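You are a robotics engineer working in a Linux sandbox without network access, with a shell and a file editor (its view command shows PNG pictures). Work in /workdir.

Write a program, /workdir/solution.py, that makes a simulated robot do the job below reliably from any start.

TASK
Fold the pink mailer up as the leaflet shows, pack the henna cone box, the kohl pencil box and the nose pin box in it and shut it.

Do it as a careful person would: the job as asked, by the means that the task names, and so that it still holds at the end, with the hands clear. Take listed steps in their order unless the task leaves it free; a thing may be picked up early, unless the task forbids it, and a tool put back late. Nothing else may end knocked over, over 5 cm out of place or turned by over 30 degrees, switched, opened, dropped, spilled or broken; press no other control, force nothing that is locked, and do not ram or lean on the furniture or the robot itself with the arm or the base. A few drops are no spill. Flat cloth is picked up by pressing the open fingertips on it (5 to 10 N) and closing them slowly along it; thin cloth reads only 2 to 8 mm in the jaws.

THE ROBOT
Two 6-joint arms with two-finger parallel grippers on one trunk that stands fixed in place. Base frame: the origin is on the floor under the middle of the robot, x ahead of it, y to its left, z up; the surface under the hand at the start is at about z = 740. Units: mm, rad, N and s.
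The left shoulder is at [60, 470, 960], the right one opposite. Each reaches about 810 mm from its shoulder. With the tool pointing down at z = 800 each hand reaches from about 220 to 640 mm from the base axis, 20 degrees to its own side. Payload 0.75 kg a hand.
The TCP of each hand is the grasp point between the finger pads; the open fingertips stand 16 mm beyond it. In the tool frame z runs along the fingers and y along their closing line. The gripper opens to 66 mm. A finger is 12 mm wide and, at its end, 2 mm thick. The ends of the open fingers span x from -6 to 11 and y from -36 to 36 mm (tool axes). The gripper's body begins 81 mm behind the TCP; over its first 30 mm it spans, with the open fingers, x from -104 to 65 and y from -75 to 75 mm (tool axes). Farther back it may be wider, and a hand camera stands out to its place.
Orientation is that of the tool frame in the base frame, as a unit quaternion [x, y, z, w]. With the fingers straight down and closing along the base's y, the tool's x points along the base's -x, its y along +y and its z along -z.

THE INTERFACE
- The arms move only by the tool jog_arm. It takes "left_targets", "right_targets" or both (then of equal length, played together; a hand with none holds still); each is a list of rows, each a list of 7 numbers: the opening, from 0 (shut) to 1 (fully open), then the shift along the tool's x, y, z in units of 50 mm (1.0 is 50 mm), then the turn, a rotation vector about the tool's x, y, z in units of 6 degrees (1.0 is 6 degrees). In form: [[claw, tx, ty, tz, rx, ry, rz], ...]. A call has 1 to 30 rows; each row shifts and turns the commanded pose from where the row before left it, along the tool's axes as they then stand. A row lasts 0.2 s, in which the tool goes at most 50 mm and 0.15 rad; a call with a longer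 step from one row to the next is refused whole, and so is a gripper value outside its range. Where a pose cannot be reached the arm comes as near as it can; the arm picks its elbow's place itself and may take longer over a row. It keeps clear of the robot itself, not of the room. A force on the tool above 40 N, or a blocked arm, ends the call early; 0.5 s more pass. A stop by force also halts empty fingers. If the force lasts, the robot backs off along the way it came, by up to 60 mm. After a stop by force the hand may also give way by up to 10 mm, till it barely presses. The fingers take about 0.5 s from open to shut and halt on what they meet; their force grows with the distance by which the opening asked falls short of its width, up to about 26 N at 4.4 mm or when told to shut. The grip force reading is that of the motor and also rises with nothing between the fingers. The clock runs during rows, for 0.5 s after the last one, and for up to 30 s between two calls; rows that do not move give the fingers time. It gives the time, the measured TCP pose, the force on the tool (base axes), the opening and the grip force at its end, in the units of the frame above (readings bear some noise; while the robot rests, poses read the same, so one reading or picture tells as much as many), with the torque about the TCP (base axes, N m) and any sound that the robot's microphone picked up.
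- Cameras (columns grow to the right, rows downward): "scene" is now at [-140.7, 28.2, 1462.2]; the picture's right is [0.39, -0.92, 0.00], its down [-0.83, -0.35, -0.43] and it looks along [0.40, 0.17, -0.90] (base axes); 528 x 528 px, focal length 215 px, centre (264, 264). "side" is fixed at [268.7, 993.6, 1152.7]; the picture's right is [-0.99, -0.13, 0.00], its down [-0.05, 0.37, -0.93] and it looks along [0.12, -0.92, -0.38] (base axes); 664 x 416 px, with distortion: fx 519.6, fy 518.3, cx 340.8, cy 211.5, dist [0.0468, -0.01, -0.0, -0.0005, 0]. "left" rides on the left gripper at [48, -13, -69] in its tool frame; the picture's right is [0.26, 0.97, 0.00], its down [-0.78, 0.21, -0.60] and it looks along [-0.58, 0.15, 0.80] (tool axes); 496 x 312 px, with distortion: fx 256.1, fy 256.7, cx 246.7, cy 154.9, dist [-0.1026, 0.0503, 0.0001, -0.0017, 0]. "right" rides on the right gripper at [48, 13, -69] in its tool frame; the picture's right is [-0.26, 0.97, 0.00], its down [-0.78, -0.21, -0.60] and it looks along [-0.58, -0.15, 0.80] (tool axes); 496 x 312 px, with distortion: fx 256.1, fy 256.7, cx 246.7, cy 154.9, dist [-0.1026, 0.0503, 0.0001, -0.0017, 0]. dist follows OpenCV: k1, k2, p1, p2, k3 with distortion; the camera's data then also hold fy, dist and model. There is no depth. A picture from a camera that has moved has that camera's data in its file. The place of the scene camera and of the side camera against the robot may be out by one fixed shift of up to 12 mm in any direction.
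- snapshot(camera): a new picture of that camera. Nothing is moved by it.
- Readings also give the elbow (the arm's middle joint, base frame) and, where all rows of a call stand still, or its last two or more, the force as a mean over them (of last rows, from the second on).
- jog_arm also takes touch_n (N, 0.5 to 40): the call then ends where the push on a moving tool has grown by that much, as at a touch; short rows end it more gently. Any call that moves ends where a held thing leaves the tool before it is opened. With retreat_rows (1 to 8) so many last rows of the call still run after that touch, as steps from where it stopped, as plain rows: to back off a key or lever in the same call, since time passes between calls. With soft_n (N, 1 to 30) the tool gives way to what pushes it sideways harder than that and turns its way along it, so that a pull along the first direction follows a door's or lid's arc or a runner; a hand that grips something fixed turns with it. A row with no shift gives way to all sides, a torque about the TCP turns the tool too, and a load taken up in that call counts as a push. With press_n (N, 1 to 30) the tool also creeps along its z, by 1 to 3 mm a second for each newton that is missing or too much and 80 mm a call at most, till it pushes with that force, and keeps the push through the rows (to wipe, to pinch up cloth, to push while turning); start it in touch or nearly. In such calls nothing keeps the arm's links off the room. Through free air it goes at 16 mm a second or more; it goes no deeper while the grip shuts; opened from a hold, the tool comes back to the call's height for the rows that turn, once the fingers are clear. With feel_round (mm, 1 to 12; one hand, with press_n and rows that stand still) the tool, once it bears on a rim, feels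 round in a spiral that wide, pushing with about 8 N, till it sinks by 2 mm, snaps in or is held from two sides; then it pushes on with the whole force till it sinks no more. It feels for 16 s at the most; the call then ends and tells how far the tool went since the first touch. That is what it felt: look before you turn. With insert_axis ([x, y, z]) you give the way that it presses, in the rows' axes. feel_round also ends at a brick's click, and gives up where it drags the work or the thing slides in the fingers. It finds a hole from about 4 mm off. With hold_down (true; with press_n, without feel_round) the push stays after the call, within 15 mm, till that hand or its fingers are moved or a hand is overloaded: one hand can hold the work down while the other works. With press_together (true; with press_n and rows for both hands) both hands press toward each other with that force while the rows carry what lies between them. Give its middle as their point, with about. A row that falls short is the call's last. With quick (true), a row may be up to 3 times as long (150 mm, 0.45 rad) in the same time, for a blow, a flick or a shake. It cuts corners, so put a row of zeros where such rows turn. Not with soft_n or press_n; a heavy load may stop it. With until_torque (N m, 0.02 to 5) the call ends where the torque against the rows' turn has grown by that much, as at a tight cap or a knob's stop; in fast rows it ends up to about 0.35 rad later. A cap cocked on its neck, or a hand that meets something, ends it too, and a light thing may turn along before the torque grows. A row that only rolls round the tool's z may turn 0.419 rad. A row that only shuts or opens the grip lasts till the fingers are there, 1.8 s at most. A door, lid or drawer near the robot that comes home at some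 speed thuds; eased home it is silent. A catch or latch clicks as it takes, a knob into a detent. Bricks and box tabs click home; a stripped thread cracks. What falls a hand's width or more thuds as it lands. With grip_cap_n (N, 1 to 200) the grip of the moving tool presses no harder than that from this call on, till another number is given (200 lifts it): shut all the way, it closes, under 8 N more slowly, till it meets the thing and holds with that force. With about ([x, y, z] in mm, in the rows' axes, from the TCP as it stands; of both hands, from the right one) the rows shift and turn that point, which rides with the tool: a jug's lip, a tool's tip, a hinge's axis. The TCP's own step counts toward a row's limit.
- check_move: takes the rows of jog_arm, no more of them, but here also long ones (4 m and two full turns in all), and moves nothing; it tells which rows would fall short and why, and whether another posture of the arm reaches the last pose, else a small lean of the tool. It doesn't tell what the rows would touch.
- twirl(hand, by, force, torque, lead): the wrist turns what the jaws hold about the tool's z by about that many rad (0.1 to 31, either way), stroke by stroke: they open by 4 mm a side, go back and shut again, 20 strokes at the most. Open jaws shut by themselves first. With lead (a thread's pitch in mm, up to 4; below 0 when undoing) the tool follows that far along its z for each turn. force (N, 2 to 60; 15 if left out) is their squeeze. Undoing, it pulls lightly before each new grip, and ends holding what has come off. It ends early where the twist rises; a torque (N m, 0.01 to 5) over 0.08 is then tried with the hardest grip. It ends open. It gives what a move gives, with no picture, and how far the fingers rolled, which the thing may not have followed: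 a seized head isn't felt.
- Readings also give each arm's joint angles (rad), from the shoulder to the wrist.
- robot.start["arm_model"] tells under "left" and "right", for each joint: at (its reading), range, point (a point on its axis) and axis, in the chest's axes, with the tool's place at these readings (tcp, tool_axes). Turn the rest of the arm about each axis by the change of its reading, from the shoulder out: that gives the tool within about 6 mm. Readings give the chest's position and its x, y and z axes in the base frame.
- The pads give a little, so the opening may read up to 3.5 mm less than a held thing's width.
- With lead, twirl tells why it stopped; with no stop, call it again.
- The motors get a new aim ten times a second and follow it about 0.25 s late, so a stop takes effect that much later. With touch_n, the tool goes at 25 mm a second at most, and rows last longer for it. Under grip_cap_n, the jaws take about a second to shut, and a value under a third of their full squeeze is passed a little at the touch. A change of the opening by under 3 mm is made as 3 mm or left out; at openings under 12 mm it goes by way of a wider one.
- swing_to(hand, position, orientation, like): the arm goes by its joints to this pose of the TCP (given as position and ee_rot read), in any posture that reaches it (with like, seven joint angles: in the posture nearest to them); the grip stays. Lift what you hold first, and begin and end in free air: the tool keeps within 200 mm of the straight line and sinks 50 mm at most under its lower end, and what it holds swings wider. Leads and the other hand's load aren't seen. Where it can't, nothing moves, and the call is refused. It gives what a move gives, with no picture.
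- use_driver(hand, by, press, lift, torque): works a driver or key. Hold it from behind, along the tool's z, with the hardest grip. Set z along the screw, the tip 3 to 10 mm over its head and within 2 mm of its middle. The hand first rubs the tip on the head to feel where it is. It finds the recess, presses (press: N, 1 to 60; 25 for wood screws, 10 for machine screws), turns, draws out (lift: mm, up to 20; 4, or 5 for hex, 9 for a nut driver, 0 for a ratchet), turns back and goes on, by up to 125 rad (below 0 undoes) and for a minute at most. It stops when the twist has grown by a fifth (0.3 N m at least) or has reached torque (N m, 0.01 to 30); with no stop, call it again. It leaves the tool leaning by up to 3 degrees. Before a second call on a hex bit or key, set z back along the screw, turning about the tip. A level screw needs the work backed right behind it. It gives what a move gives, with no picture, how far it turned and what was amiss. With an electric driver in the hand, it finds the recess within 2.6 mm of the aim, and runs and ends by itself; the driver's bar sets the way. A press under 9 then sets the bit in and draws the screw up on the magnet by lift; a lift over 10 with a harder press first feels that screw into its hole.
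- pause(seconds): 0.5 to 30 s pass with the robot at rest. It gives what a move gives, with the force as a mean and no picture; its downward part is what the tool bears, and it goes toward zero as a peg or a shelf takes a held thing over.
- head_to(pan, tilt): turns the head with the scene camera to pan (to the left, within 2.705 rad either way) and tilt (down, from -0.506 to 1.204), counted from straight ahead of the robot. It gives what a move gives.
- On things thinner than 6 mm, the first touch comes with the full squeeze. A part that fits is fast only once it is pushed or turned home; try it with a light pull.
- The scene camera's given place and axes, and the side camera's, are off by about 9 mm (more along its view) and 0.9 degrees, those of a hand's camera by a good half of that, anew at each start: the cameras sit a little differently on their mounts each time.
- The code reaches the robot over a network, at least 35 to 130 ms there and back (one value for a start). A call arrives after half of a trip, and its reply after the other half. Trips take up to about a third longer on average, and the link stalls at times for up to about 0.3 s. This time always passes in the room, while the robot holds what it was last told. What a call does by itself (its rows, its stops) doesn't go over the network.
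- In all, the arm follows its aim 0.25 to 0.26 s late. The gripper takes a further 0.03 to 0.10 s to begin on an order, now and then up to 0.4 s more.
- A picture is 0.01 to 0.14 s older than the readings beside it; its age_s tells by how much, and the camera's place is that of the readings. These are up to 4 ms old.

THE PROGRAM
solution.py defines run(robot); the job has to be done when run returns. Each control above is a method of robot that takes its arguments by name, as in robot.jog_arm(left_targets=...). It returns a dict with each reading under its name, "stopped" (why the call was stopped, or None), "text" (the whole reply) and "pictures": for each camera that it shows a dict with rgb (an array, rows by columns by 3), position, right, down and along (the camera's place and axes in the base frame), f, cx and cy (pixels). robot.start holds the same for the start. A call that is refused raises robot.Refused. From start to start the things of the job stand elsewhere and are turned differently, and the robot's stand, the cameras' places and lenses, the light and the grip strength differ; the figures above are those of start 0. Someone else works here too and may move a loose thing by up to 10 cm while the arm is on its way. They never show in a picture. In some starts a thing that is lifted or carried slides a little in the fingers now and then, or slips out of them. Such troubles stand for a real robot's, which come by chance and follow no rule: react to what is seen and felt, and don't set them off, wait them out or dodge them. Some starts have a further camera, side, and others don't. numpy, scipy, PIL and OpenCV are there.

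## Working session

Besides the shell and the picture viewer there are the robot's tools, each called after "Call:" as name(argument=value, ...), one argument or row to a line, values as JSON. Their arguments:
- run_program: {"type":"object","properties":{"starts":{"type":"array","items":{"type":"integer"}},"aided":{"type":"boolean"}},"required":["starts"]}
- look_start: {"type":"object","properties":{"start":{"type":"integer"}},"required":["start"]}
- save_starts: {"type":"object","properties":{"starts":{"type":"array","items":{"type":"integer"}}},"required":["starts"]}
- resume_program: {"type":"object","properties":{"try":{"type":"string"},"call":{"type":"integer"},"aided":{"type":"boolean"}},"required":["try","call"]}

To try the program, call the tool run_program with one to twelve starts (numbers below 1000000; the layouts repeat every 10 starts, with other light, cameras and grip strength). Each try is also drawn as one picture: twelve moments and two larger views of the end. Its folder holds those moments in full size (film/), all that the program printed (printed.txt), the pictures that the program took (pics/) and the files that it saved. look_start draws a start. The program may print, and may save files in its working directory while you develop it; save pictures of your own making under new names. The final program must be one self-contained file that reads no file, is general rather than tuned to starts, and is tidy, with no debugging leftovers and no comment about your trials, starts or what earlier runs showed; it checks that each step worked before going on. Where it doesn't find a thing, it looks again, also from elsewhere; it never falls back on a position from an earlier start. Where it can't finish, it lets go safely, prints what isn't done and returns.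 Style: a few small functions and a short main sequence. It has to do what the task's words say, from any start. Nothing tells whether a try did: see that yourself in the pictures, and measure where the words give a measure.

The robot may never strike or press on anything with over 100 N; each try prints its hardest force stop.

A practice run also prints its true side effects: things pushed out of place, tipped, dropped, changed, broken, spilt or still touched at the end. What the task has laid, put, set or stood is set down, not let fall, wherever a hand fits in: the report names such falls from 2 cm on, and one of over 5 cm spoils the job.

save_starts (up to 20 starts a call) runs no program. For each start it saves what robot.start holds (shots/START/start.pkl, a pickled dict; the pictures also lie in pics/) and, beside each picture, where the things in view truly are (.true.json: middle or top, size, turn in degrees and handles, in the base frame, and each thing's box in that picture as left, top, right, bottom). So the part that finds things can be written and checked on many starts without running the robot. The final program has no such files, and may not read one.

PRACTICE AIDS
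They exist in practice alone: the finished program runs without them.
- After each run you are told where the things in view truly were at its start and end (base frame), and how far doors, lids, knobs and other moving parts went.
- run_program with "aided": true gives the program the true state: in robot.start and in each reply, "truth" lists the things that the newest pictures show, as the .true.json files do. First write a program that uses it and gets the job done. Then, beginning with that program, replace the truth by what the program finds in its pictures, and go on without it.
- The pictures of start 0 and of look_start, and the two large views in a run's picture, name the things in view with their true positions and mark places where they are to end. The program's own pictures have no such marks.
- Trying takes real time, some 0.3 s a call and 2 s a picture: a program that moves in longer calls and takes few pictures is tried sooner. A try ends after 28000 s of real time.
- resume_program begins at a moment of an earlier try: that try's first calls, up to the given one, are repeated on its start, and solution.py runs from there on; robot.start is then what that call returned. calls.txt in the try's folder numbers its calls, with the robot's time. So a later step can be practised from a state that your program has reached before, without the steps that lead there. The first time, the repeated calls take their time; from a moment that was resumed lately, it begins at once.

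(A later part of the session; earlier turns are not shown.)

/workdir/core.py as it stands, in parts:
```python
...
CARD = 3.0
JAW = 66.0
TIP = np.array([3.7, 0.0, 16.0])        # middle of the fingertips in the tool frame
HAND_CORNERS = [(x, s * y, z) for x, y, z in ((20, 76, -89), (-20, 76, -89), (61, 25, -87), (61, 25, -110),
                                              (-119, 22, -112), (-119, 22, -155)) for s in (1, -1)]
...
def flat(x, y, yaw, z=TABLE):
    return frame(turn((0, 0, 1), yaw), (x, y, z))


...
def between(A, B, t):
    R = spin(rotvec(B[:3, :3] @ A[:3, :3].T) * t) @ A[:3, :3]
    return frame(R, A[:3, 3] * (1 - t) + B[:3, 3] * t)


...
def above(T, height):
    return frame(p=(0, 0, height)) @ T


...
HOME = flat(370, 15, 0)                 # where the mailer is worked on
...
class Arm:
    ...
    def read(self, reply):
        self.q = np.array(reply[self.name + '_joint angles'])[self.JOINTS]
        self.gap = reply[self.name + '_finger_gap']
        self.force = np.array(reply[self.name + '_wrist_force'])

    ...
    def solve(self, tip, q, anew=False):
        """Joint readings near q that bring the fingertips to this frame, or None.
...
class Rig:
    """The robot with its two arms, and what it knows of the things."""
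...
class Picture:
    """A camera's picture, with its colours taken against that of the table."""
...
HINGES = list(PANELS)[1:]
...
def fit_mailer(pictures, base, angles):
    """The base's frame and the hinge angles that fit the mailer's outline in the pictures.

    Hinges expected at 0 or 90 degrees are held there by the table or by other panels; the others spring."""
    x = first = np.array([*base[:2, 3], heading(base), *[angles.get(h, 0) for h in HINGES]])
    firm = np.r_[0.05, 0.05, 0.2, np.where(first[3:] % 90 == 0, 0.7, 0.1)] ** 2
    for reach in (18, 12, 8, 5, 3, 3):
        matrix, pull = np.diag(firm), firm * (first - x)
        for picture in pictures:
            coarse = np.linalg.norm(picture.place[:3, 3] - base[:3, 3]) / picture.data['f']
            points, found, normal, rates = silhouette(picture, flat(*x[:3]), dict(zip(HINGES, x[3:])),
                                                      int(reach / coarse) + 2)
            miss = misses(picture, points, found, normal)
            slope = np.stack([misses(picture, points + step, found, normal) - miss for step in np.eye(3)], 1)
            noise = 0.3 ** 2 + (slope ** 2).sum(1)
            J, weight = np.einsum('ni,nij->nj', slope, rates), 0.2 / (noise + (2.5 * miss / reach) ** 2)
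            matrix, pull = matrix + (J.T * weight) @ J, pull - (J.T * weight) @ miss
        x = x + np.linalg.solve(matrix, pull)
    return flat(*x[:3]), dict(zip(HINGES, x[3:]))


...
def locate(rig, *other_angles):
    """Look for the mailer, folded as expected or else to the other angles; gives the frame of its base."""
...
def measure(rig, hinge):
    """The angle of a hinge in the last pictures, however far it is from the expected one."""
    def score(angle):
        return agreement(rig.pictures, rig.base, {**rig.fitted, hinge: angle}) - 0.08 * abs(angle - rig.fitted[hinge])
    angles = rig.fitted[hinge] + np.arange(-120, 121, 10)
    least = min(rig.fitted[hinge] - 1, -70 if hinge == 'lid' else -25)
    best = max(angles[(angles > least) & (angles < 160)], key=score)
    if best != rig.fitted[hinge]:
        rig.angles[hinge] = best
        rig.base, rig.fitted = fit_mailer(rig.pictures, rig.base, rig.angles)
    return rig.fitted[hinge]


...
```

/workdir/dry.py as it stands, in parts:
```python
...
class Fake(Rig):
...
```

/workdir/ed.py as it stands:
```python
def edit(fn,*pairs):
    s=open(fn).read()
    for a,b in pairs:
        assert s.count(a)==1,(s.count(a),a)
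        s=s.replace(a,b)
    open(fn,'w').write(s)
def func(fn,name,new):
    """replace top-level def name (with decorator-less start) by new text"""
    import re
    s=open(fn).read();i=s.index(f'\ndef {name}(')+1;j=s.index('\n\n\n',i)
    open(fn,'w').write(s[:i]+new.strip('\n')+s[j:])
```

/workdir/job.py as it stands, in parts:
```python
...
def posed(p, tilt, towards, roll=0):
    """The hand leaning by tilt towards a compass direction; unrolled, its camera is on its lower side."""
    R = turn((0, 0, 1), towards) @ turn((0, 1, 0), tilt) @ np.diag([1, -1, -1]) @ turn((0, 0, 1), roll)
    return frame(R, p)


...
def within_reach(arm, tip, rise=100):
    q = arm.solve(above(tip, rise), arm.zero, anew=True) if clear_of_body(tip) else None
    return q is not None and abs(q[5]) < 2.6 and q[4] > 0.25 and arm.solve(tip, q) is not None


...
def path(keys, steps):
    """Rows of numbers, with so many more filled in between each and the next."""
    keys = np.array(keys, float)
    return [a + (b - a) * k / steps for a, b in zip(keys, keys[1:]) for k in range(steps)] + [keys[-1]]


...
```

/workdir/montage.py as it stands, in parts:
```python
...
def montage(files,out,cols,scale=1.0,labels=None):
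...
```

View /workdir/runs/088_start62/film.png

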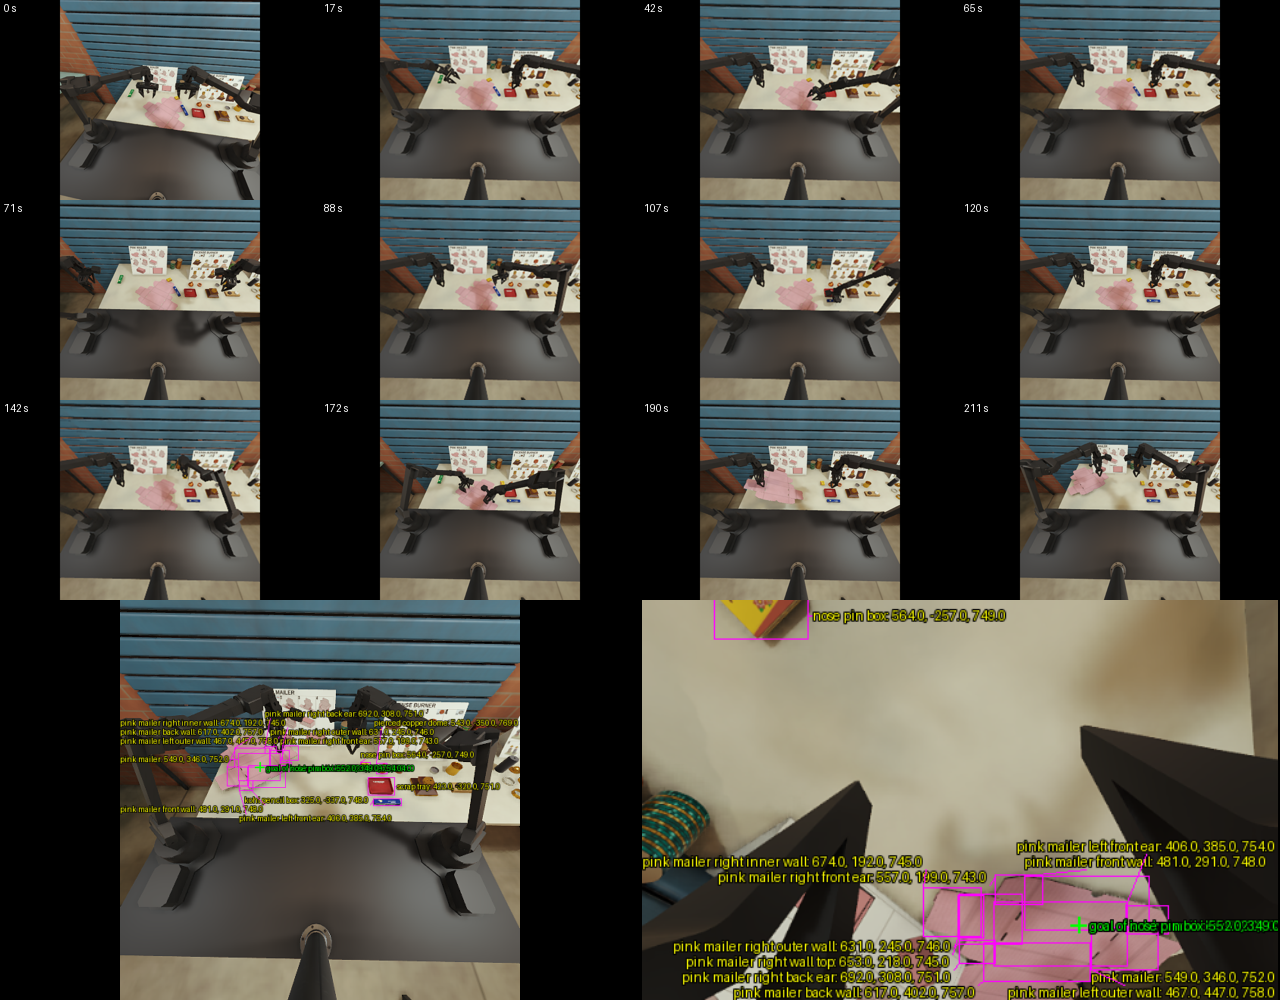

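View /workdir/runs/088_start67/film.png

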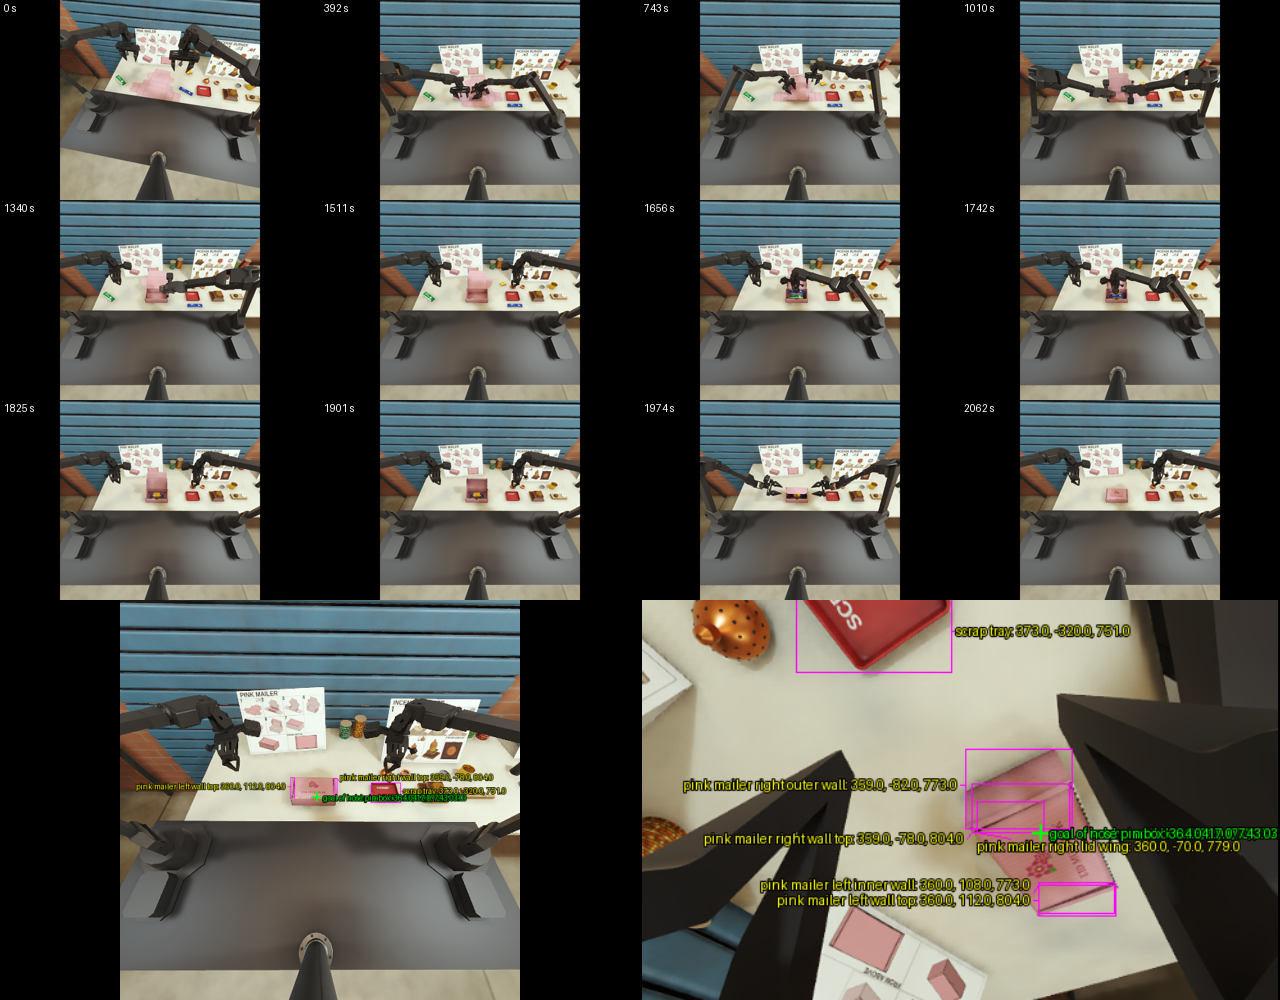

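```bash
cd /workdir && ls runs/088_start62 runs/088_start62/pics | head -100; cut -c1-220 runs/088_start62/calls.txt | tail -90
```

```text
runs/088_start62:
calls.txt
film
film.png
pics
printed.txt
solution.py

runs/088_start62/pics:
000_left.json
000_left.png
000_right.json
000_right.png
000_scene.json
000_scene.png
000_side.json
000_side.png
006_scene.json
006_scene.png
007_left.json
007_left.png
010_left.json
010_left.png
013_left.json
013_left.png
015_left.json
015_left.png
018_left.json
018_left.png
020_left.json
020_left.png
023_right.json
023_right.png
025_right.json
025_right.png
028_right.json
028_right.png
030_right.json
030_right.png
033_right.json
033_right.png
035_right.json
035_right.png
039_scene.json
039_scene.png
042_scene.json
042_scene.png
043_left.json
043_left.png
044_right.json
044_right.png
046_scene.json
046_scene.png
047_left.json
047_left.png
048_right.json
048_right.png
050_scene.json
050_scene.png
051_left.json
051_left.png
052_right.json
052_right.png
057_left.json
057_left.png
059_scene.json
059_scene.png
060_left.json
060_left.png
061_right.json
061_right.png
063_scene.json
063_scene.png
064_left.json
064_left.png
065_right.json
065_right.png
069_right.json
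069_right.png
073_right.json
073_right.png
088_scene.json
088_scene.png
089_left.json
089_left.png
090_right.json
090_right.png
094_right.json
094_right.png
097_scene.json
097_scene.png
098_left.json
098_left.png
099_right.json
099_right.png
101_scene.json
101_scene.png
102_left.json
102_left.png
103_right.json
73 111.8 s jog_arm
74 111.8 s snapshot
75 111.9 s snapshot
76 112.0 s snapshot
77 113.5 s jog_arm
78 114.4 s jog_arm
79 116.4 s jog_arm
80 116.4 s snapshot
81 118.5 s jog_arm
82 118.5 s snapshot
83 118.7 s snapshot
84 118.7 s snapshot
85 120.0 s jog_arm
86 120.1 s snapshot
87 120.3 s snapshot
88 120.4 s snapshot
89 121.2 s jog_arm
90 122.0 s jog_arm
91 125.2 s jog_arm
92 125.3 s snapshot
93 127.1 s jog_arm
94 128.7 s jog_arm
95 129.5 s jog_arm
96 130.3 s jog_arm
97 130.4 s snapshot
98 131.4 s jog_arm
99 133.8 s jog_arm
100 135.6 s jog_arm
101 138.0 s jog_arm
102 142.0 s jog_arm
103 144.6 s jog_arm
104 145.4 s jog_arm
105 146.2 s jog_arm
106 147.4 s jog_arm
107 148.8 s jog_arm
108 151.4 s jog_arm
109 156.6 s jog_arm
110 156.7 s snapshot
111 156.8 s snapshot
112 156.9 s snapshot
113 158.2 s jog_arm
114 159.0 s jog_arm
115 161.4 s jog_arm
116 161.4 s snapshot
117 163.9 s jog_arm
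118 164.0 s snapshot
119 164.1 s snapshot
120 164.2 s snapshot
121 165.5 s jog_arm
122 168.5 s jog_arm
123 169.8 s jog_arm
124 170.6 s jog_arm
125 171.4 s jog_arm
126 171.7 s snapshot
127 171.8 s snapshot
128 171.9 s snapshot
129 175.5 s jog_arm
130 180.4 s jog_arm
131 181.8 s jog_arm
132 182.6 s jog_arm
133 184.6 s jog_arm
134 185.6 s jog_arm
135 188.2 s jog_arm
136 188.3 s snapshot
137 188.4 s snapshot
138 188.5 s snapshot
139 189.9 s jog_arm
140 190.0 s snapshot
141 190.1 s snapshot
142 190.2 s snapshot
143 191.7 s jog_arm
144 192.5 s jog_arm
145 195.1 s jog_arm
146 195.2 s snapshot
147 198.1 s jog_arm
148 198.3 s snapshot
149 198.6 s snapshot
150 198.7 s snapshot
151 201.9 s jog_arm
152 202.0 s snapshot
153 202.1 s snapshot
154 202.2 s snapshot
155 206.3 s jog_arm
156 206.3 s snapshot
157 206.5 s snapshot
158 206.6 s snapshot
159 207.8 s jog_arm
160 209.0 s jog_arm
161 210.2 s jog_arm
162 211.0 s jog_arm
```

```bash
cd /workdir && ls runs/088_start62/pics/*.png | tail -32 | xargs -n1 basename | tr '\n' ' '; cat montage.py; ls runs/088_start67/pics/*.png | tail -8; ls runs/088_start67/pics/*.png | wc -l
```

```text
099_right.png 101_scene.png 102_left.png 103_right.png 107_right.png 113_right.png 129_scene.png 130_left.png 131_right.png 135_right.png 137_scene.png 138_left.png 139_right.png 145_scene.png 146_left.png 147_right.png 156_scene.png 157_left.png 158_right.png 160_scene.png 161_left.png 162_right.png 166_left.png 168_scene.png 169_left.png 170_right.png 172_scene.png 173_left.png 174_right.png 176_scene.png 177_left.png 178_right.png import sys,cv2,numpy as np
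def montage(files,out,cols,scale=1.0,labels=None):
    ims=[cv2.imread(f) if isinstance(f,str) else f for f in files]
    ims=[cv2.resize(i,None,fx=scale,fy=scale,interpolation=cv2.INTER_CUBIC if scale>1 else cv2.INTER_AREA) for i in ims]
    h=max(i.shape[0] for i in ims); w=max(i.shape[1] for i in ims)
    rows=(len(ims)+cols-1)//cols
    M=np.zeros((rows*h,cols*w,3),np.uint8)
    for k,i in enumerate(ims):
        r,c=divmod(k,cols); M[r*h:r*h+i.shape[0],c*w:c*w+i.shape[1]]=i
        lab=labels[k] if labels else (files[k].split('/')[-1] if isinstance(files[k],str) else str(k))
        cv2.putText(M,lab,(c*w+3,r*h+14),0,0.45,(0,0,0),3);cv2.putText(M,lab,(c*w+3,r*h+14),0,0.45,(0,255,255),1)
    cv2.imwrite(out,M)
if __name__=='__main__':
    montage(sys.argv[4:],sys.argv[1],int(sys.argv[2]),float(sys.argv[3]))
runs/088_start67/pics/971_left.png
runs/088_start67/pics/976_left.png
runs/088_start67/pics/983_scene.png
runs/088_start67/pics/984_left.png
runs/088_start67/pics/985_right.png
runs/088_start67/pics/996_scene.png
runs/088_start67/pics/997_left.png
runs/088_start67/pics/998_right.png
337
```

```bash
cd /workdir && P=runs/088_start62/pics && python - <<'EOF'
import cv2
from montage import montage
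P='runs/088_start62/pics/'
def sc(n): return cv2.resize(cv2.imread(P+n)[150:306,120:368],None,fx=2,fy=2)
montage([sc('145_scene.png'),P+'146_left.png',P+'147_right.png',sc('156_scene.png'),P+'157_left.png',P+'158_right.png',sc('168_scene.png'),P+'166_left.png',P+'169_left.png'],'v/a.png',3)
EOF
ls runs/088_start62/film
```

```text
00_0s.png
01_17s.png
02_42s.png
03_65s.png
04_71s.png
05_88s.png
06_107s.png
07_120s.png
08_142s.png
09_172s.png
10_190s.png
11_211s.png
```

View /workdir/v/a.png

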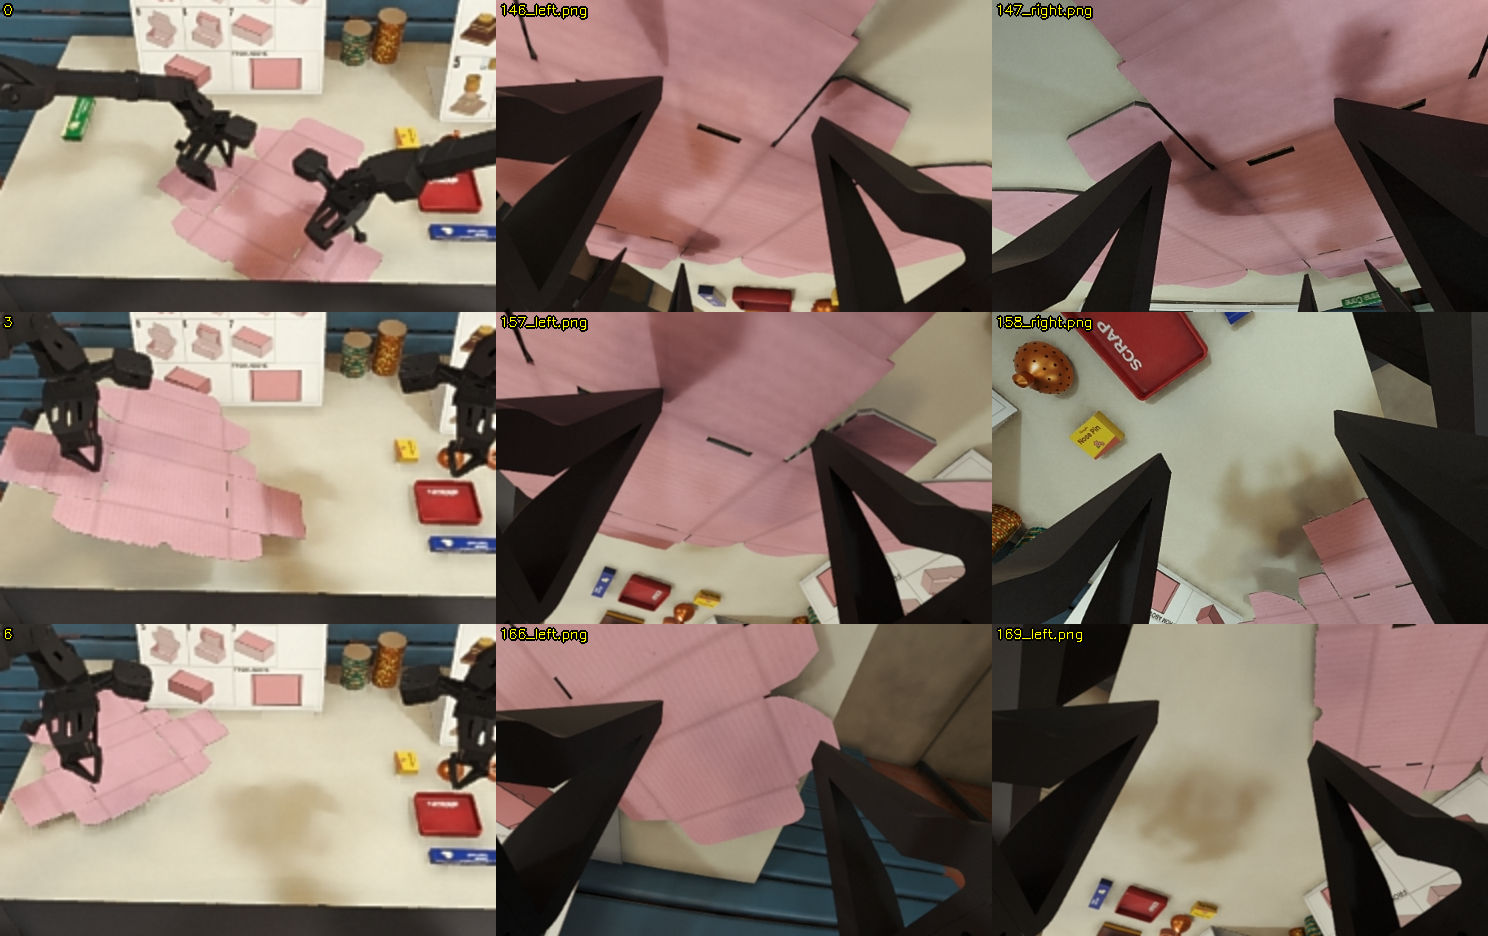

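```bash
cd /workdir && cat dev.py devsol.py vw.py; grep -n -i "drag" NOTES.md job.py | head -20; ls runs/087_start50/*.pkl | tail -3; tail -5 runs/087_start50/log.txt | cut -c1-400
```

```text
from core import *
import pickle
np.set_printoptions(precision=1,suppress=True,linewidth=200)
SHORT={'left':'L','right':'R','front':'F','back':'B','ear':'e','wall':'','outer':'o','inner':'i','top':'t','lid':'lid','wing':'w','tuck':'','flap':'flap'}
N=[0]
TN={'front wall':'front','back wall':'back','lid':'lid','lid tuck flap':'flap','tuck flap':'flap'}
for w,s_ in (('left',1),('right',-1)):
    TN.update({f'{w} outer wall':('outer',s_),f'{w} wall top':('top',s_),f'{w} inner wall':('inner',s_),f'{w} front ear':('front ear',s_),f'{w} back ear':('back ear',s_),f'{w} lid wing':('wing',s_)})
def short(n): return n if isinstance(n,str) else 'LR'[n[1]<0]+''.join(w[0] for w in n[0].split())
def truth(rig,cams=('side',),tag=None,known={}):
    T=dict(known)
    for c in cams:
        r=rig.robot.snapshot(camera=c)
        for t in r.get('truth',[]): T[t['name']]=t
        if tag and c==cams[0]: N[0]+=1;cv2.imwrite(f's{N[0]:03d}_{tag}_{c}.jpg',r['pictures'][c]['rgb'][:,:,::-1])
    A={TN[n[12:]]:t['now'] for n,t in T.items() if 'now' in t and n.startswith('pink')}
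    P,Q=[],[]
    for n,t in T.items():
        if 'now' in t and n.startswith('pink'):
            k=TN[n[12:]];par,piv,ax,out=PANELS[k]
            if par=='base': P.append((*piv,1.5));Q.append(t['pivot'])
    m=T.get('pink mailer');B=None
    if m: P.append((0,0,1.5));Q.append(m['centre'])
    for n,t in T.items():
        if 'now' in t and n.startswith('pink'):
            k=TN[n[12:]];par,piv,ax,out=PANELS[k]
            if par!='base' and par in A and (PANELS[par][0]=='base' or PANELS[par][0] in A):
                pv={'wing':(172.5,piv[1]),'front ear':(-88.7,piv[1]),'back ear':(88.7,piv[1])}.get(k[0],piv)
                if k[0] not in ('wing','front ear','back ear'): P.append(carry(folded(par,A),(*pv,1.5)));Q.append(t['pivot'])
    if len(P)>=2 or m:
        P=np.array(P);Q=np.array(Q);f=least_squares(lambda x:np.r_[(carry(flat(*x),P)-Q)[:,:2].ravel(),(x[2]-m['yaw']-90) if m else 0],[*Q.mean(0)[:2],0]);B=flat(*f.x)
    rig.A,rig.T=A,T
    return B,A
def fmt(A,names=None): return ' '.join(f'{short(k)}={v:.0f}' for k,v in A.items() if (abs(v)>=0.6 if names is None else short(k) in names.split()))
def pose(B): return None if B is None else np.array([*B[:2,3],np.degrees(np.arctan2(B[1,0],B[0,0]))])

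def cam(rig): return 'side' if 'side' in rig.robot.start['pictures'] else 'scene'
def peek(rig,tag,names=None):
    B,A=truth(rig,(cam(rig),),tag.replace(' ','_'));print(f'[{N[0]}]',tag,pose(B),fmt(A,names) if names else news(rig,A),'F',*[a.force.round().astype(int) for a in rig.arms],'gap',*[round(a.gap) for a in rig.arms]);return B
Rig.peek=peek
LAST={}
def news(rig,A):
    out={k:v for k,v in A.items() if abs(v-LAST.get(k,0))>=2};LAST.update(out);return ' '.join(f'{short(k)}={v:.0f}' for k,v in out.items())
K=[0];SEEN={};ERR=[]
def seen(rig,name,reply,picture):
    for t in reply.get('truth',[]): SEEN[t['name']]=t
Rig.seen=seen
def box(rig,name,T):
    t=SEEN.get(name)
    print('box',name[:5],pose(T),*(('err',pose(T)[:2]-t['centre'][:2],round((pose(T)[2]-t['yaw']+90)%180-90),'tilt',t['tilt']) if t else ()))
Rig.box=box
def where(): return '.'.join(f.name for f in traceback.extract_stack() if f.filename.endswith('job.py') and f.name not in ('run','achieve'))
def state(rig): return {**{k:v for k,v in rig.__dict__.items() if k not in ('robot','reply','pictures')},'surveys':[0]*len(rig.surveys)}
def record(rig,B,A):
    K[0]+=1
    pickle.dump(dict(tag=where(),B=B,A=A,fit=(rig.base,rig.fitted),prior=dict(rig.angles),pics=[dict(data={**p.data,'rgb':cv2.imencode('.png',p.data['rgb'])[1]},place=p.place,white=p.white) for p in rig.pictures],
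        arms=[dict(tip=a.tip(),gap=a.gap,force=a.force,q=a.q) for a in rig.arms],clock=rig.reply['clock'],state=state(rig)),open(f'view{K[0]:03d}.pkl','wb'))
import builtins
real=builtins.print
def watch():
    import core,boxes,job,dev
    def to_file(*a):
        real(*a,file=open('log.txt','a'))
        if str(a[0]).startswith(('Stopped','The mailer')): real(*a)
    for m in (core,boxes,job,dev): m.print=to_file
    def locate(rig,*o):
        SEEN.clear();before=rig.base;B=core.locate(rig,*o);T,A=truth(rig,(),known=SEEN);SEEN.clear();record(rig,T,A)
        if T is not None:
            ERR.append(pose(B)-pose(T));d=ERR[-1]-np.median(ERR[-9:],0)
            if np.abs(d).max()>2.5: print('LOC',K[0],where(),d)
        elif not near(before,B,8): print('JUMP',K[0],where(),pose(before),pose(B))
        return B
    def measure(rig,h):
        a=core.measure(rig,h);t=rig.A.get(h);print('meas',K[0],short(h),round(a),t);return a
    job.locate,job.measure=locate,measure
    jog=Rig.jog
    def traced(rig,rows,**o):
        r=jog(rig,rows,**o);t=rig.reply['text'];I=np.linalg.inv(rig.base)
        st=[f for f in traceback.extract_stack() if f.filename.endswith('job.py') and f.name not in ('run','achieve')]
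        real(f"{rig.reply['clock']:.1f}",'.'.join(f.name for f in st[-2:])+(f':{st[-1].lineno}' if st else ''),''.join(a.name[0] for a in rows),
             *[' '.join(f'{x:.0f}' for x in carry(I,a.tip()[:3,3]))+' F'+','.join(f'{x:.0f}' for x in a.force)+f' g{a.gap:.0f} |' for a in rig.arms],
             'STOP '+r[:70] if r else '','CLICK' if 'click' in t else '',t[t.index('out of reach')-12:][:190] if 'out of reach' in t else '',file=open('trace.txt','a'))
        return r
    Rig.jog=traced
def mark(rig,tag):
    rig.peek('== '+tag);print('   at',pose(rig.base),'err',np.median(ERR[-9:],0) if ERR else '','t',round(rig.reply['clock']))
    c=rig.robot.pause(seconds=0.5)['clock']
    pickle.dump((c,state(rig)),open(f'state_{tag}.pkl','wb'))
Rig.mark=mark
def resume(robot,run,tag):
    import glob
    rig=Rig.__new__(Rig);rig.robot=robot;rig.__dict__.update(pickle.load(open(glob.glob(f'/workdir/runs/{run}*')[0]+f'/state_{tag}.pkl','rb'))[1]);return rig
import sys; sys.path.insert(0,'/workdir')
import dev, job
def run(robot):
    dev.watch(); job.run(robot)
import sys,glob,pickle,cv2,numpy as np
from montage import montage
ims=[];lab=[]
for a in sys.argv[2:]:
    r,k=a.split(':');v=pickle.load(open(glob.glob(f'runs/{r}*/view{int(k):03d}.pkl')[0],'rb'))
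    for i,p in enumerate(v['pics']):
        im=cv2.imdecode(p['data']['rgb'],1)[:,:,::-1]
        ims.append(cv2.resize(im[160:368,99:429],(496,312),interpolation=cv2.INTER_CUBIC) if i==0 else im);lab.append(a+' '+v['tag'] if i==0 else '')
montage(ims,'v/a.png',3,float(sys.argv[1]),lab)
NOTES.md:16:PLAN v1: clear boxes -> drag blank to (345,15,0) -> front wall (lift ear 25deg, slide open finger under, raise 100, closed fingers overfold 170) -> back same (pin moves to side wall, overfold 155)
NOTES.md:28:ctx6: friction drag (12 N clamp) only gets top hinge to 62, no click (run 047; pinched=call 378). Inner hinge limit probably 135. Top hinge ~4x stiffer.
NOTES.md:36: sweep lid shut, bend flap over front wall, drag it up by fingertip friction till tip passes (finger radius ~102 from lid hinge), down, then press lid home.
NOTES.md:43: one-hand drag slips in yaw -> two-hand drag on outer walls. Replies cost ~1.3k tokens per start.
job.py:255:def drag_spot(arm, blank):
job.py:264:def drag(rig, blank):
job.py:266:    spots = {arm: drag_spot(arm, blank) for arm in rig.arms}
job.py:284:            drag(rig, rig.base)
runs/087_start50/view086.pkl
runs/087_start50/view087.pkl
runs/087_start50/view088.pkl
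   at [374.2  17.4   0.2] err [-0.3 -1.6 -0.4] t 1958
meas 88 lid 92 91.4
[39] == shut [372.6  18.6   0.3]  F [ 4 -3  0] [ 0 -1 -3] gap 62 66
   at [374.2  17.1   0.3] err [-0.1 -1.5 -0.4] t 1958
The mailer is folded, packed and shut.
```

```bash
cd /workdir && cat dry.py | head -60; ls shots | head -30
```

```text
from clear import *
import job,types,sys,copy
class Fake(Rig):
    def __init__(s,base):
        Rig.__init__(s,types.SimpleNamespace(start=_st_,pause=lambda **k:0));s.base=base;s.log=[]
        for a in s.arms: a.goal=a.q=a.command=a.solve(parked(a),a.zero,anew=1)
        s.fitted={**BOX,'flap':0,'lid':-55,('wing',1):0,('wing',-1):0}
    def step(s,rows,goals,pace=48):
        for a,q in goals.items(): a.goal=q;rows.setdefault(a,[]).append(0)
        s.log.append([(a.goal,a.opening) for a in s.arms])
    def play(s,rows,**k):
        s.clicked=True
        for a in s.arms: a.q=a.goal;a.gap=max(a.opening,8);a.force=np.array([0,0,36.])
    def peek(s,*a,**k): pass
    mark=peek
import clear;_st_=clear._st
job.locate=lambda rig,*o:rig.base;job.stands=lambda *a:True;job.print=lambda *a:0
def held(h,side):
    def f(r):
        with h(r,r.arms[side]): pass
    return f
def wing(k,lid):
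    def f(r): r.fitted['lid']=lid;fold_wing(r,r.arms[k])
    return f
S={'kink':kink_front,'pinF':lambda r:pin(r,r.right,posed((50,-30,3),40,-80,180),26,90),'front':lambda r:fold_front(r,r.left),
 'pinR':lambda r:pin(r,r.right,posed((50,-45,3),25,-60,180)),'pinL':lambda r:pin(r,r.left,posed((50,45,3),25,60,180)),
 'straighten':lambda r:straighten_front(r,r.left),'raise_back':raise_back,'bend':lambda r:bend_lid_back(r,r.right),'square':square_up}
for k,n in enumerate('LR'):
    for f in (fold_front_ear,fold_back_ear,crease_side): S[f.__name__+n]=lambda r,f=f,k=k:f(r,r.arms[k])
    S['close+latch'+n]=lambda r,k=k:(close_side(r,r.arms[k]),latch_side(r,r.arms[k]))
    for lid in (-60,-44): S[f'wing{n}{lid}']=wing(k,lid)
for f in (raise_lid,crease_flap,lower_lid,tuck_flap): S[f.__name__]=lambda r,f=f:f(r,r.left)
def ok(f,d):
    try: r=Fake(HOME@flat(*d,0));f(r);return r
    except Failed as e: return None
if __name__=='__main__':
    for n,f in S.items():
        if sys.argv[1:] and not any(a in n for a in sys.argv[1:]): continue
        bad=[]
        for sx,sy,sw in itertools.product((-1,1),repeat=3):
            if not ok(f,(20*sx,20*sy,8*sw)):
                lim=max([t for t in (0,0.25,0.5,0.75) if ok(f,np.array((20*sx,20*sy,8*sw))*t)],default=-1);bad.append(''.join('-+'[s>0] for s in (sx,sy,sw))+f':{lim}')
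        print(n,*bad,flush=True)
0
1
10
11
12
13
14
15
16
17
18
19
2
3
4
5
6
7
8
9
```

```bash
cd /workdir && cat > lidchk.py <<'EOF'
import sys,glob,pickle,copy,types
from multiprocessing import Pool
import core,job
from core import *
def load(f):
    v=pickle.load(open(f,'rb'));rig=Rig.__new__(Rig);rig.__dict__.update(v['state']);pics=[]
    for p in v['pics']:
        P=Picture({**p['data'],'rgb':cv2.imdecode(p['data']['rgb'],1)},p['white']);P.place=p['place'];pics.append(P)
    return v,rig,pics
def one(f):
    v,rig,pics=load(f);out=[]
    rs=np.random.RandomState(0);b=rig.base
    for k in range(5):
        it=iter(pics);rig.look=lambda a=None:next(it);rig.angles=dict(v['prior']);rig.base=b@flat(*(rs.randn(3)*[2,2,1]*(k>0)),0)
        locate(rig,dict(rig.angles));a=rig.fitted['lid'];out.append((round(a),round(measure(rig,'lid')),round(rig.fitted['back']),round(measure(rig,'flap'))))
    return f,v['tag'],v['A'].get('lid'),out
if __name__=='__main__':
    fs=[]
    for d in sorted(glob.glob('runs/08[67]_*')):
        if 'packed and shut' in open(d+'/printed.txt').read(): fs+=sorted(glob.glob(d+'/view*.pkl'))[-1:]
    with Pool(4) as p:
        for r in p.imap(one,fs): print(*r)
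EOF
nproc; time python lidchk.py
```

```text
2
runs/086_start40/view088.pkl shut.stands 91.4 [(97, 97, 90, 90), (97, 97, 90, 90), (102, 102, 90, 90), (85, 85, 91, 92), (97, 97, 90, 90)]
runs/086_start41/view105.pkl shut.stands 91.2 [(92, 92, 92, 85), (92, 92, 92, 85), (92, 92, 92, 85), (92, 92, 92, 85), (92, 92, 92, 85)]
runs/086_start43/view092.pkl shut.stands 91.3 [(94, 94, 91, 90), (89, 89, 91, 90), (93, 93, 91, 90), (84, 84, 91, 91), (84, 84, 91, 91)]
runs/086_start46/view094.pkl shut.stands 91.4 [(86, 86, 91, 91), (92, 92, 91, 86), (92, 92, 91, 86), (91, 91, 91, 86), (92, 92, 91, 86)]
runs/086_start47/view092.pkl shut.stands 91.2 [(92, 92, 92, 86), (92, 92, 92, 86), (92, 92, 92, 86), (92, 92, 92, 86), (92, 92, 92, 86)]
runs/086_start49/view098.pkl shut.stands 91.4 [(93, 93, 91, 86), (93, 93, 91, 86), (93, 93, 91, 86), (92, 92, 91, 86), (93, 93, 91, 86)]
runs/086_start52/view093.pkl shut.stands 91.2 [(92, 92, 91, 86), (92, 92, 91, 86), (92, 92, 91, 86), (92, 92, 92, 86), (92, 92, 92, 86)]
runs/087_start44/view093.pkl shut.stands 91.2 [(94, 94, 93, 86), (84, 93, 93, 86), (94, 94, 93, 86), (95, 95, 91, 86), (94, 94, 93, 86)]
runs/087_start45/view094.pkl shut.stands 91.2 [(91, 91, 92, 87), (91, 91, 92, 87), (91, 91, 92, 87), (91, 91, 92, 87), (91, 91, 92, 86)]
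runs/087_start48/view112.pkl shut.stands 91.3 [(92, 92, 92, 86), (93, 93, 92, 86), (92, 92, 92, 86), (92, 92, 92, 86), (93, 93, 92, 86)]
runs/087_start50/view088.pkl shut.stands 91.4 [(92, 92, 93, 86), (92, 92, 93, 86), (92, 92, 93, 86), (92, 92, 93, 86), (92, 92, 93, 86)]
runs/087_start51/view088.pkl shut.stands 91.3 [(93, 93, 92, 86), (94, 94, 92, 85), (93, 93, 92, 86), (93, 93, 92, 85), (93, 93, 92, 86)]
runs/087_start53/view089.pkl shut.stands 91.2 [(92, 92, 92, 87), (92, 92, 92, 87), (92, 92, 92, 87), (91, 91, 92, 87), (92, 92, 92, 87)]
runs/087_start54/view083.pkl shut.stands 91.3 [(93, 93, 90, 86), (90, 90, 91, 85), (90, 90, 90, 86), (83, 83, 90, 90), (90, 90, 90, 85)]
runs/087_start55/view087.pkl shut.stands 91.2 [(92, 92, 91, 86), (95, 95, 91, 88), (95, 95, 91, 88), (83, 103, 90, 90), (86, 86, 91, 89)]
runs/087_start56/view095.pkl shut.stands 91.3 [(91, 91, 91, 86), (91, 91, 91, 86), (91, 91, 91, 86), (91, 91, 91, 86), (91, 91, 91, 86)]
runs/087_start57/view093.pkl shut.stands 91.2 [(83, 83, 91, 91), (92, 92, 91, 86), (81, 89, 91, 87), (84, 84, 91, 91), (84, 84, 91, 90)]
runs/087_start59/view086.pkl shut.stands 91.3 [(89, 89, 90, 90), (89, 89, 90, 90), (93, 93, 90, 86), (89, 89, 90, 90), (89, 89, 90, 90)]
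real	0m58.072s
user	1m53.909s
sys	0m0.522s
```

```bash
cd /workdir && ls runs/088_start67/pics/1*.png | xargs -n1 basename | sort -n | tail -6 | tr '\n' ' ' && python - <<'EOF'
import cv2,glob,os
from montage import montage
fs=sorted(glob.glob('runs/088_start67/pics/*.png'),key=lambda f:int(os.path.basename(f).split('_')[0]))[-3:]
montage([cv2.resize(cv2.imread(fs[0])[215:293,200:324],None,fx=4,fy=4,interpolation=cv2.INTER_CUBIC),fs[1],fs[2]],'v/a.png',3)
EOF
```

```text
1253_scene.png 1254_left.png 1255_right.png 1257_scene.png 1258_left.png 1259_right.png 
```

View /workdir/v/a.png

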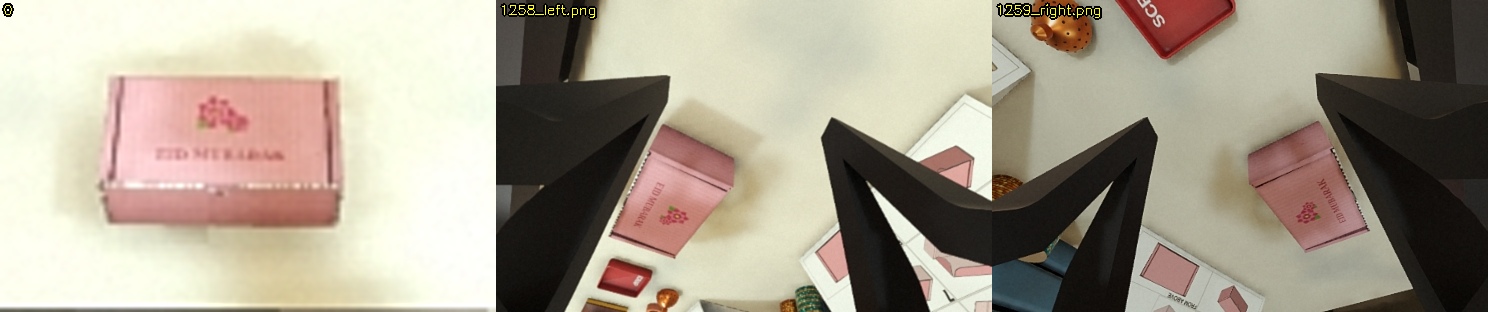

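```bash
cd /workdir && cat > e90.py <<'EOF'
from ed import edit
edit('core.py',
("""JAW = 66.0
""","""JAW = 66.0
SHUT = 91                               # angle of the lid at its stop
"""),
("""        x = x + np.linalg.solve(matrix, pull)
""","""        x = np.minimum(x + np.linalg.solve(matrix, pull), stops)
"""),
("""    for reach in (18, 12, 8, 5, 3, 3):
""","""    stops = [SHUT if name == 'lid' else np.inf for name in ('x', 'y', 'yaw', *HINGES)]
    for reach in (18, 12, 8, 5, 3, 3):
"""),
("""    least = min(rig.fitted[hinge] - 1, -70 if hinge == 'lid' else -25)
    best = max(angles[(angles > least) & (angles < 160)], key=score)
""","""    least, most = (-70, SHUT) if hinge == 'lid' else (-25, 160)
    best = max((rig.fitted[hinge], *angles[(angles > least) & (angles < most)]), key=score)
"""))
EOF
python e90.py && python lidchk.py
cat > dragchk.py <<'EOF'
from dry import *
import json,glob,collections
r=Fake(HOME);rs=np.random.RandomState(1)
L=[(354,168,19),(310,72,36),(353,43,-31),(340,-124,17),(342,54,15),(317,130,30),(330,42,-4),(291,118,-7),(354,17,-26),(297,85,13)]
def pick(arm,blank,C):
    for tilt,(u,v) in itertools.product((15,30,42),C):
        spot=posed((u,v*arm.side,6),tilt,100*arm.side)
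        way=[above(between(blank,HOME,t)@spot,-25) for t in (0,0.3,0.6,1)]
        if way[0][0,3]>295 and all(within_reach(arm,tip,85) for tip in way): return tilt,u
for C in ([(30,122),(83,122),(-30,122),(185,122)],[(10,122),(59,122),(-59,122),(122,70),(172,100)]):
    print([[pick(a,flat(*l),C) for a in r.arms] for l in L]);c=collections.Counter();rs=np.random.RandomState(1)
    for l in L:
        for k in range(12):
            a=rs.rand()*7;b=flat(l[0]+100*np.cos(a),l[1]+100*np.sin(a),l[2]+rs.randn()*10)
            for arm in r.arms:c[pick(arm,b,C)]+=1
    print(c)
EOF
python dragchk.py
```

```text
runs/086_start40/view088.pkl shut.stands 91.4 [(85, 85, 91, 92), (84, 84, 91, 92), (84, 84, 91, 92), (85, 85, 91, 92), (85, 85, 91, 92)]
runs/086_start41/view105.pkl shut.stands 91.2 [(91, 91, 92, 85), (91, 91, 92, 85), (91, 91, 92, 85), (91, 91, 92, 85), (91, 91, 92, 85)]
runs/086_start43/view092.pkl shut.stands 91.3 [(84, 84, 91, 91), (84, 84, 91, 91), (90, 90, 91, 90), (84, 84, 91, 91), (84, 84, 91, 91)]
runs/086_start46/view094.pkl shut.stands 91.4 [(91, 91, 91, 86), (91, 91, 91, 86), (91, 91, 91, 86), (91, 91, 91, 86), (91, 91, 91, 86)]
runs/086_start47/view092.pkl shut.stands 91.2 [(91, 91, 92, 86), (91, 91, 92, 86), (91, 91, 92, 86), (91, 91, 92, 86), (91, 91, 92, 86)]
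runs/086_start49/view098.pkl shut.stands 91.4 [(91, 91, 91, 86), (91, 91, 91, 86), (91, 91, 91, 86), (91, 91, 91, 86), (91, 91, 91, 86)]
runs/086_start52/view093.pkl shut.stands 91.2 [(91, 91, 91, 86), (91, 91, 91, 86), (91, 91, 91, 86), (91, 91, 92, 86), (91, 91, 92, 86)]
runs/087_start44/view093.pkl shut.stands 91.2 [(91, 91, 93, 95), (91, 91, 93, 85), (91, 91, 93, 85), (91, 91, 93, 85), (91, 91, 93, 85)]
runs/087_start45/view094.pkl shut.stands 91.2 [(91, 91, 92, 87), (91, 91, 92, 87), (91, 91, 92, 87), (91, 91, 92, 86), (91, 91, 92, 87)]
runs/087_start48/view112.pkl shut.stands 91.3 [(91, 91, 92, 86), (91, 91, 92, 86), (91, 91, 92, 86), (91, 91, 92, 86), (91, 91, 92, 86)]
runs/087_start50/view088.pkl shut.stands 91.4 [(91, 91, 93, 86), (91, 91, 93, 86), (91, 91, 93, 86), (91, 91, 93, 86), (91, 91, 93, 86)]
runs/087_start51/view088.pkl shut.stands 91.3 [(91, 91, 92, 86), (91, 91, 92, 85), (91, 91, 92, 85), (91, 91, 92, 85), (91, 91, 92, 86)]
runs/087_start53/view089.pkl shut.stands 91.2 [(91, 91, 92, 86), (91, 91, 92, 86), (91, 91, 92, 86), (91, 91, 92, 86), (91, 91, 92, 86)]
runs/087_start54/view083.pkl shut.stands 91.3 [(91, 91, 90, 84), (91, 91, 90, 84), (91, 91, 90, 84), (91, 91, 90, 84), (91, 91, 90, 84)]
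runs/087_start55/view087.pkl shut.stands 91.2 [(91, 91, 90, 88), (91, 91, 90, 88), (91, 91, 90, 88), (91, 91, 90, 88), (91, 91, 90, 88)]
runs/087_start56/view095.pkl shut.stands 91.3 [(91, 91, 91, 86), (91, 91, 91, 86), (91, 91, 91, 86), (91, 91, 91, 86), (91, 91, 91, 86)]
runs/087_start57/view093.pkl shut.stands 91.2 [(91, 91, 91, 86), (91, 91, 91, 86), (91, 91, 91, 86), (91, 91, 91, 86), (91, 91, 91, 86)]
runs/087_start59/view086.pkl shut.stands 91.3 [(89, 89, 90, 90), (89, 89, 90, 90), (91, 91, 90, 85), (89, 89, 90, 90), (89, 89, 90, 90)]
[[(15, 30), (15, -30)], [(15, 83), (15, 30)], [(15, 30), (15, 30)], [(15, 30), (15, 30)], [(15, 30), (15, 30)], [(15, 83), (15, -30)], [(15, 30), (15, 30)], [(15, 30), (15, 30)], [(15, 30), (15, 30)], [(15, 30), (15, 30)]]
Counter({(15, 30): 153, (15, 83): 28, (15, 185): 26, (15, -30): 15, None: 12, (30, -30): 4, (42, -30): 2})
[[(15, 10), (15, -59)], [(15, 122), (15, 10)], [(15, 10), (15, 10)], [(15, 10), (15, 10)], [(15, 10), (15, 10)], [(15, 59), (15, 10)], [(15, 10), (15, 10)], [(15, 10), (15, 59)], [(15, 10), (15, 10)], [(15, 59), (15, 10)]]
Counter({(15, 10): 148, (15, 122): 33, (15, 59): 30, (15, -59): 10, (30, -59): 7, None: 4, (15, 172): 4, (42, -59): 2, (42, 10): 1, (30, 122): 1})
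```

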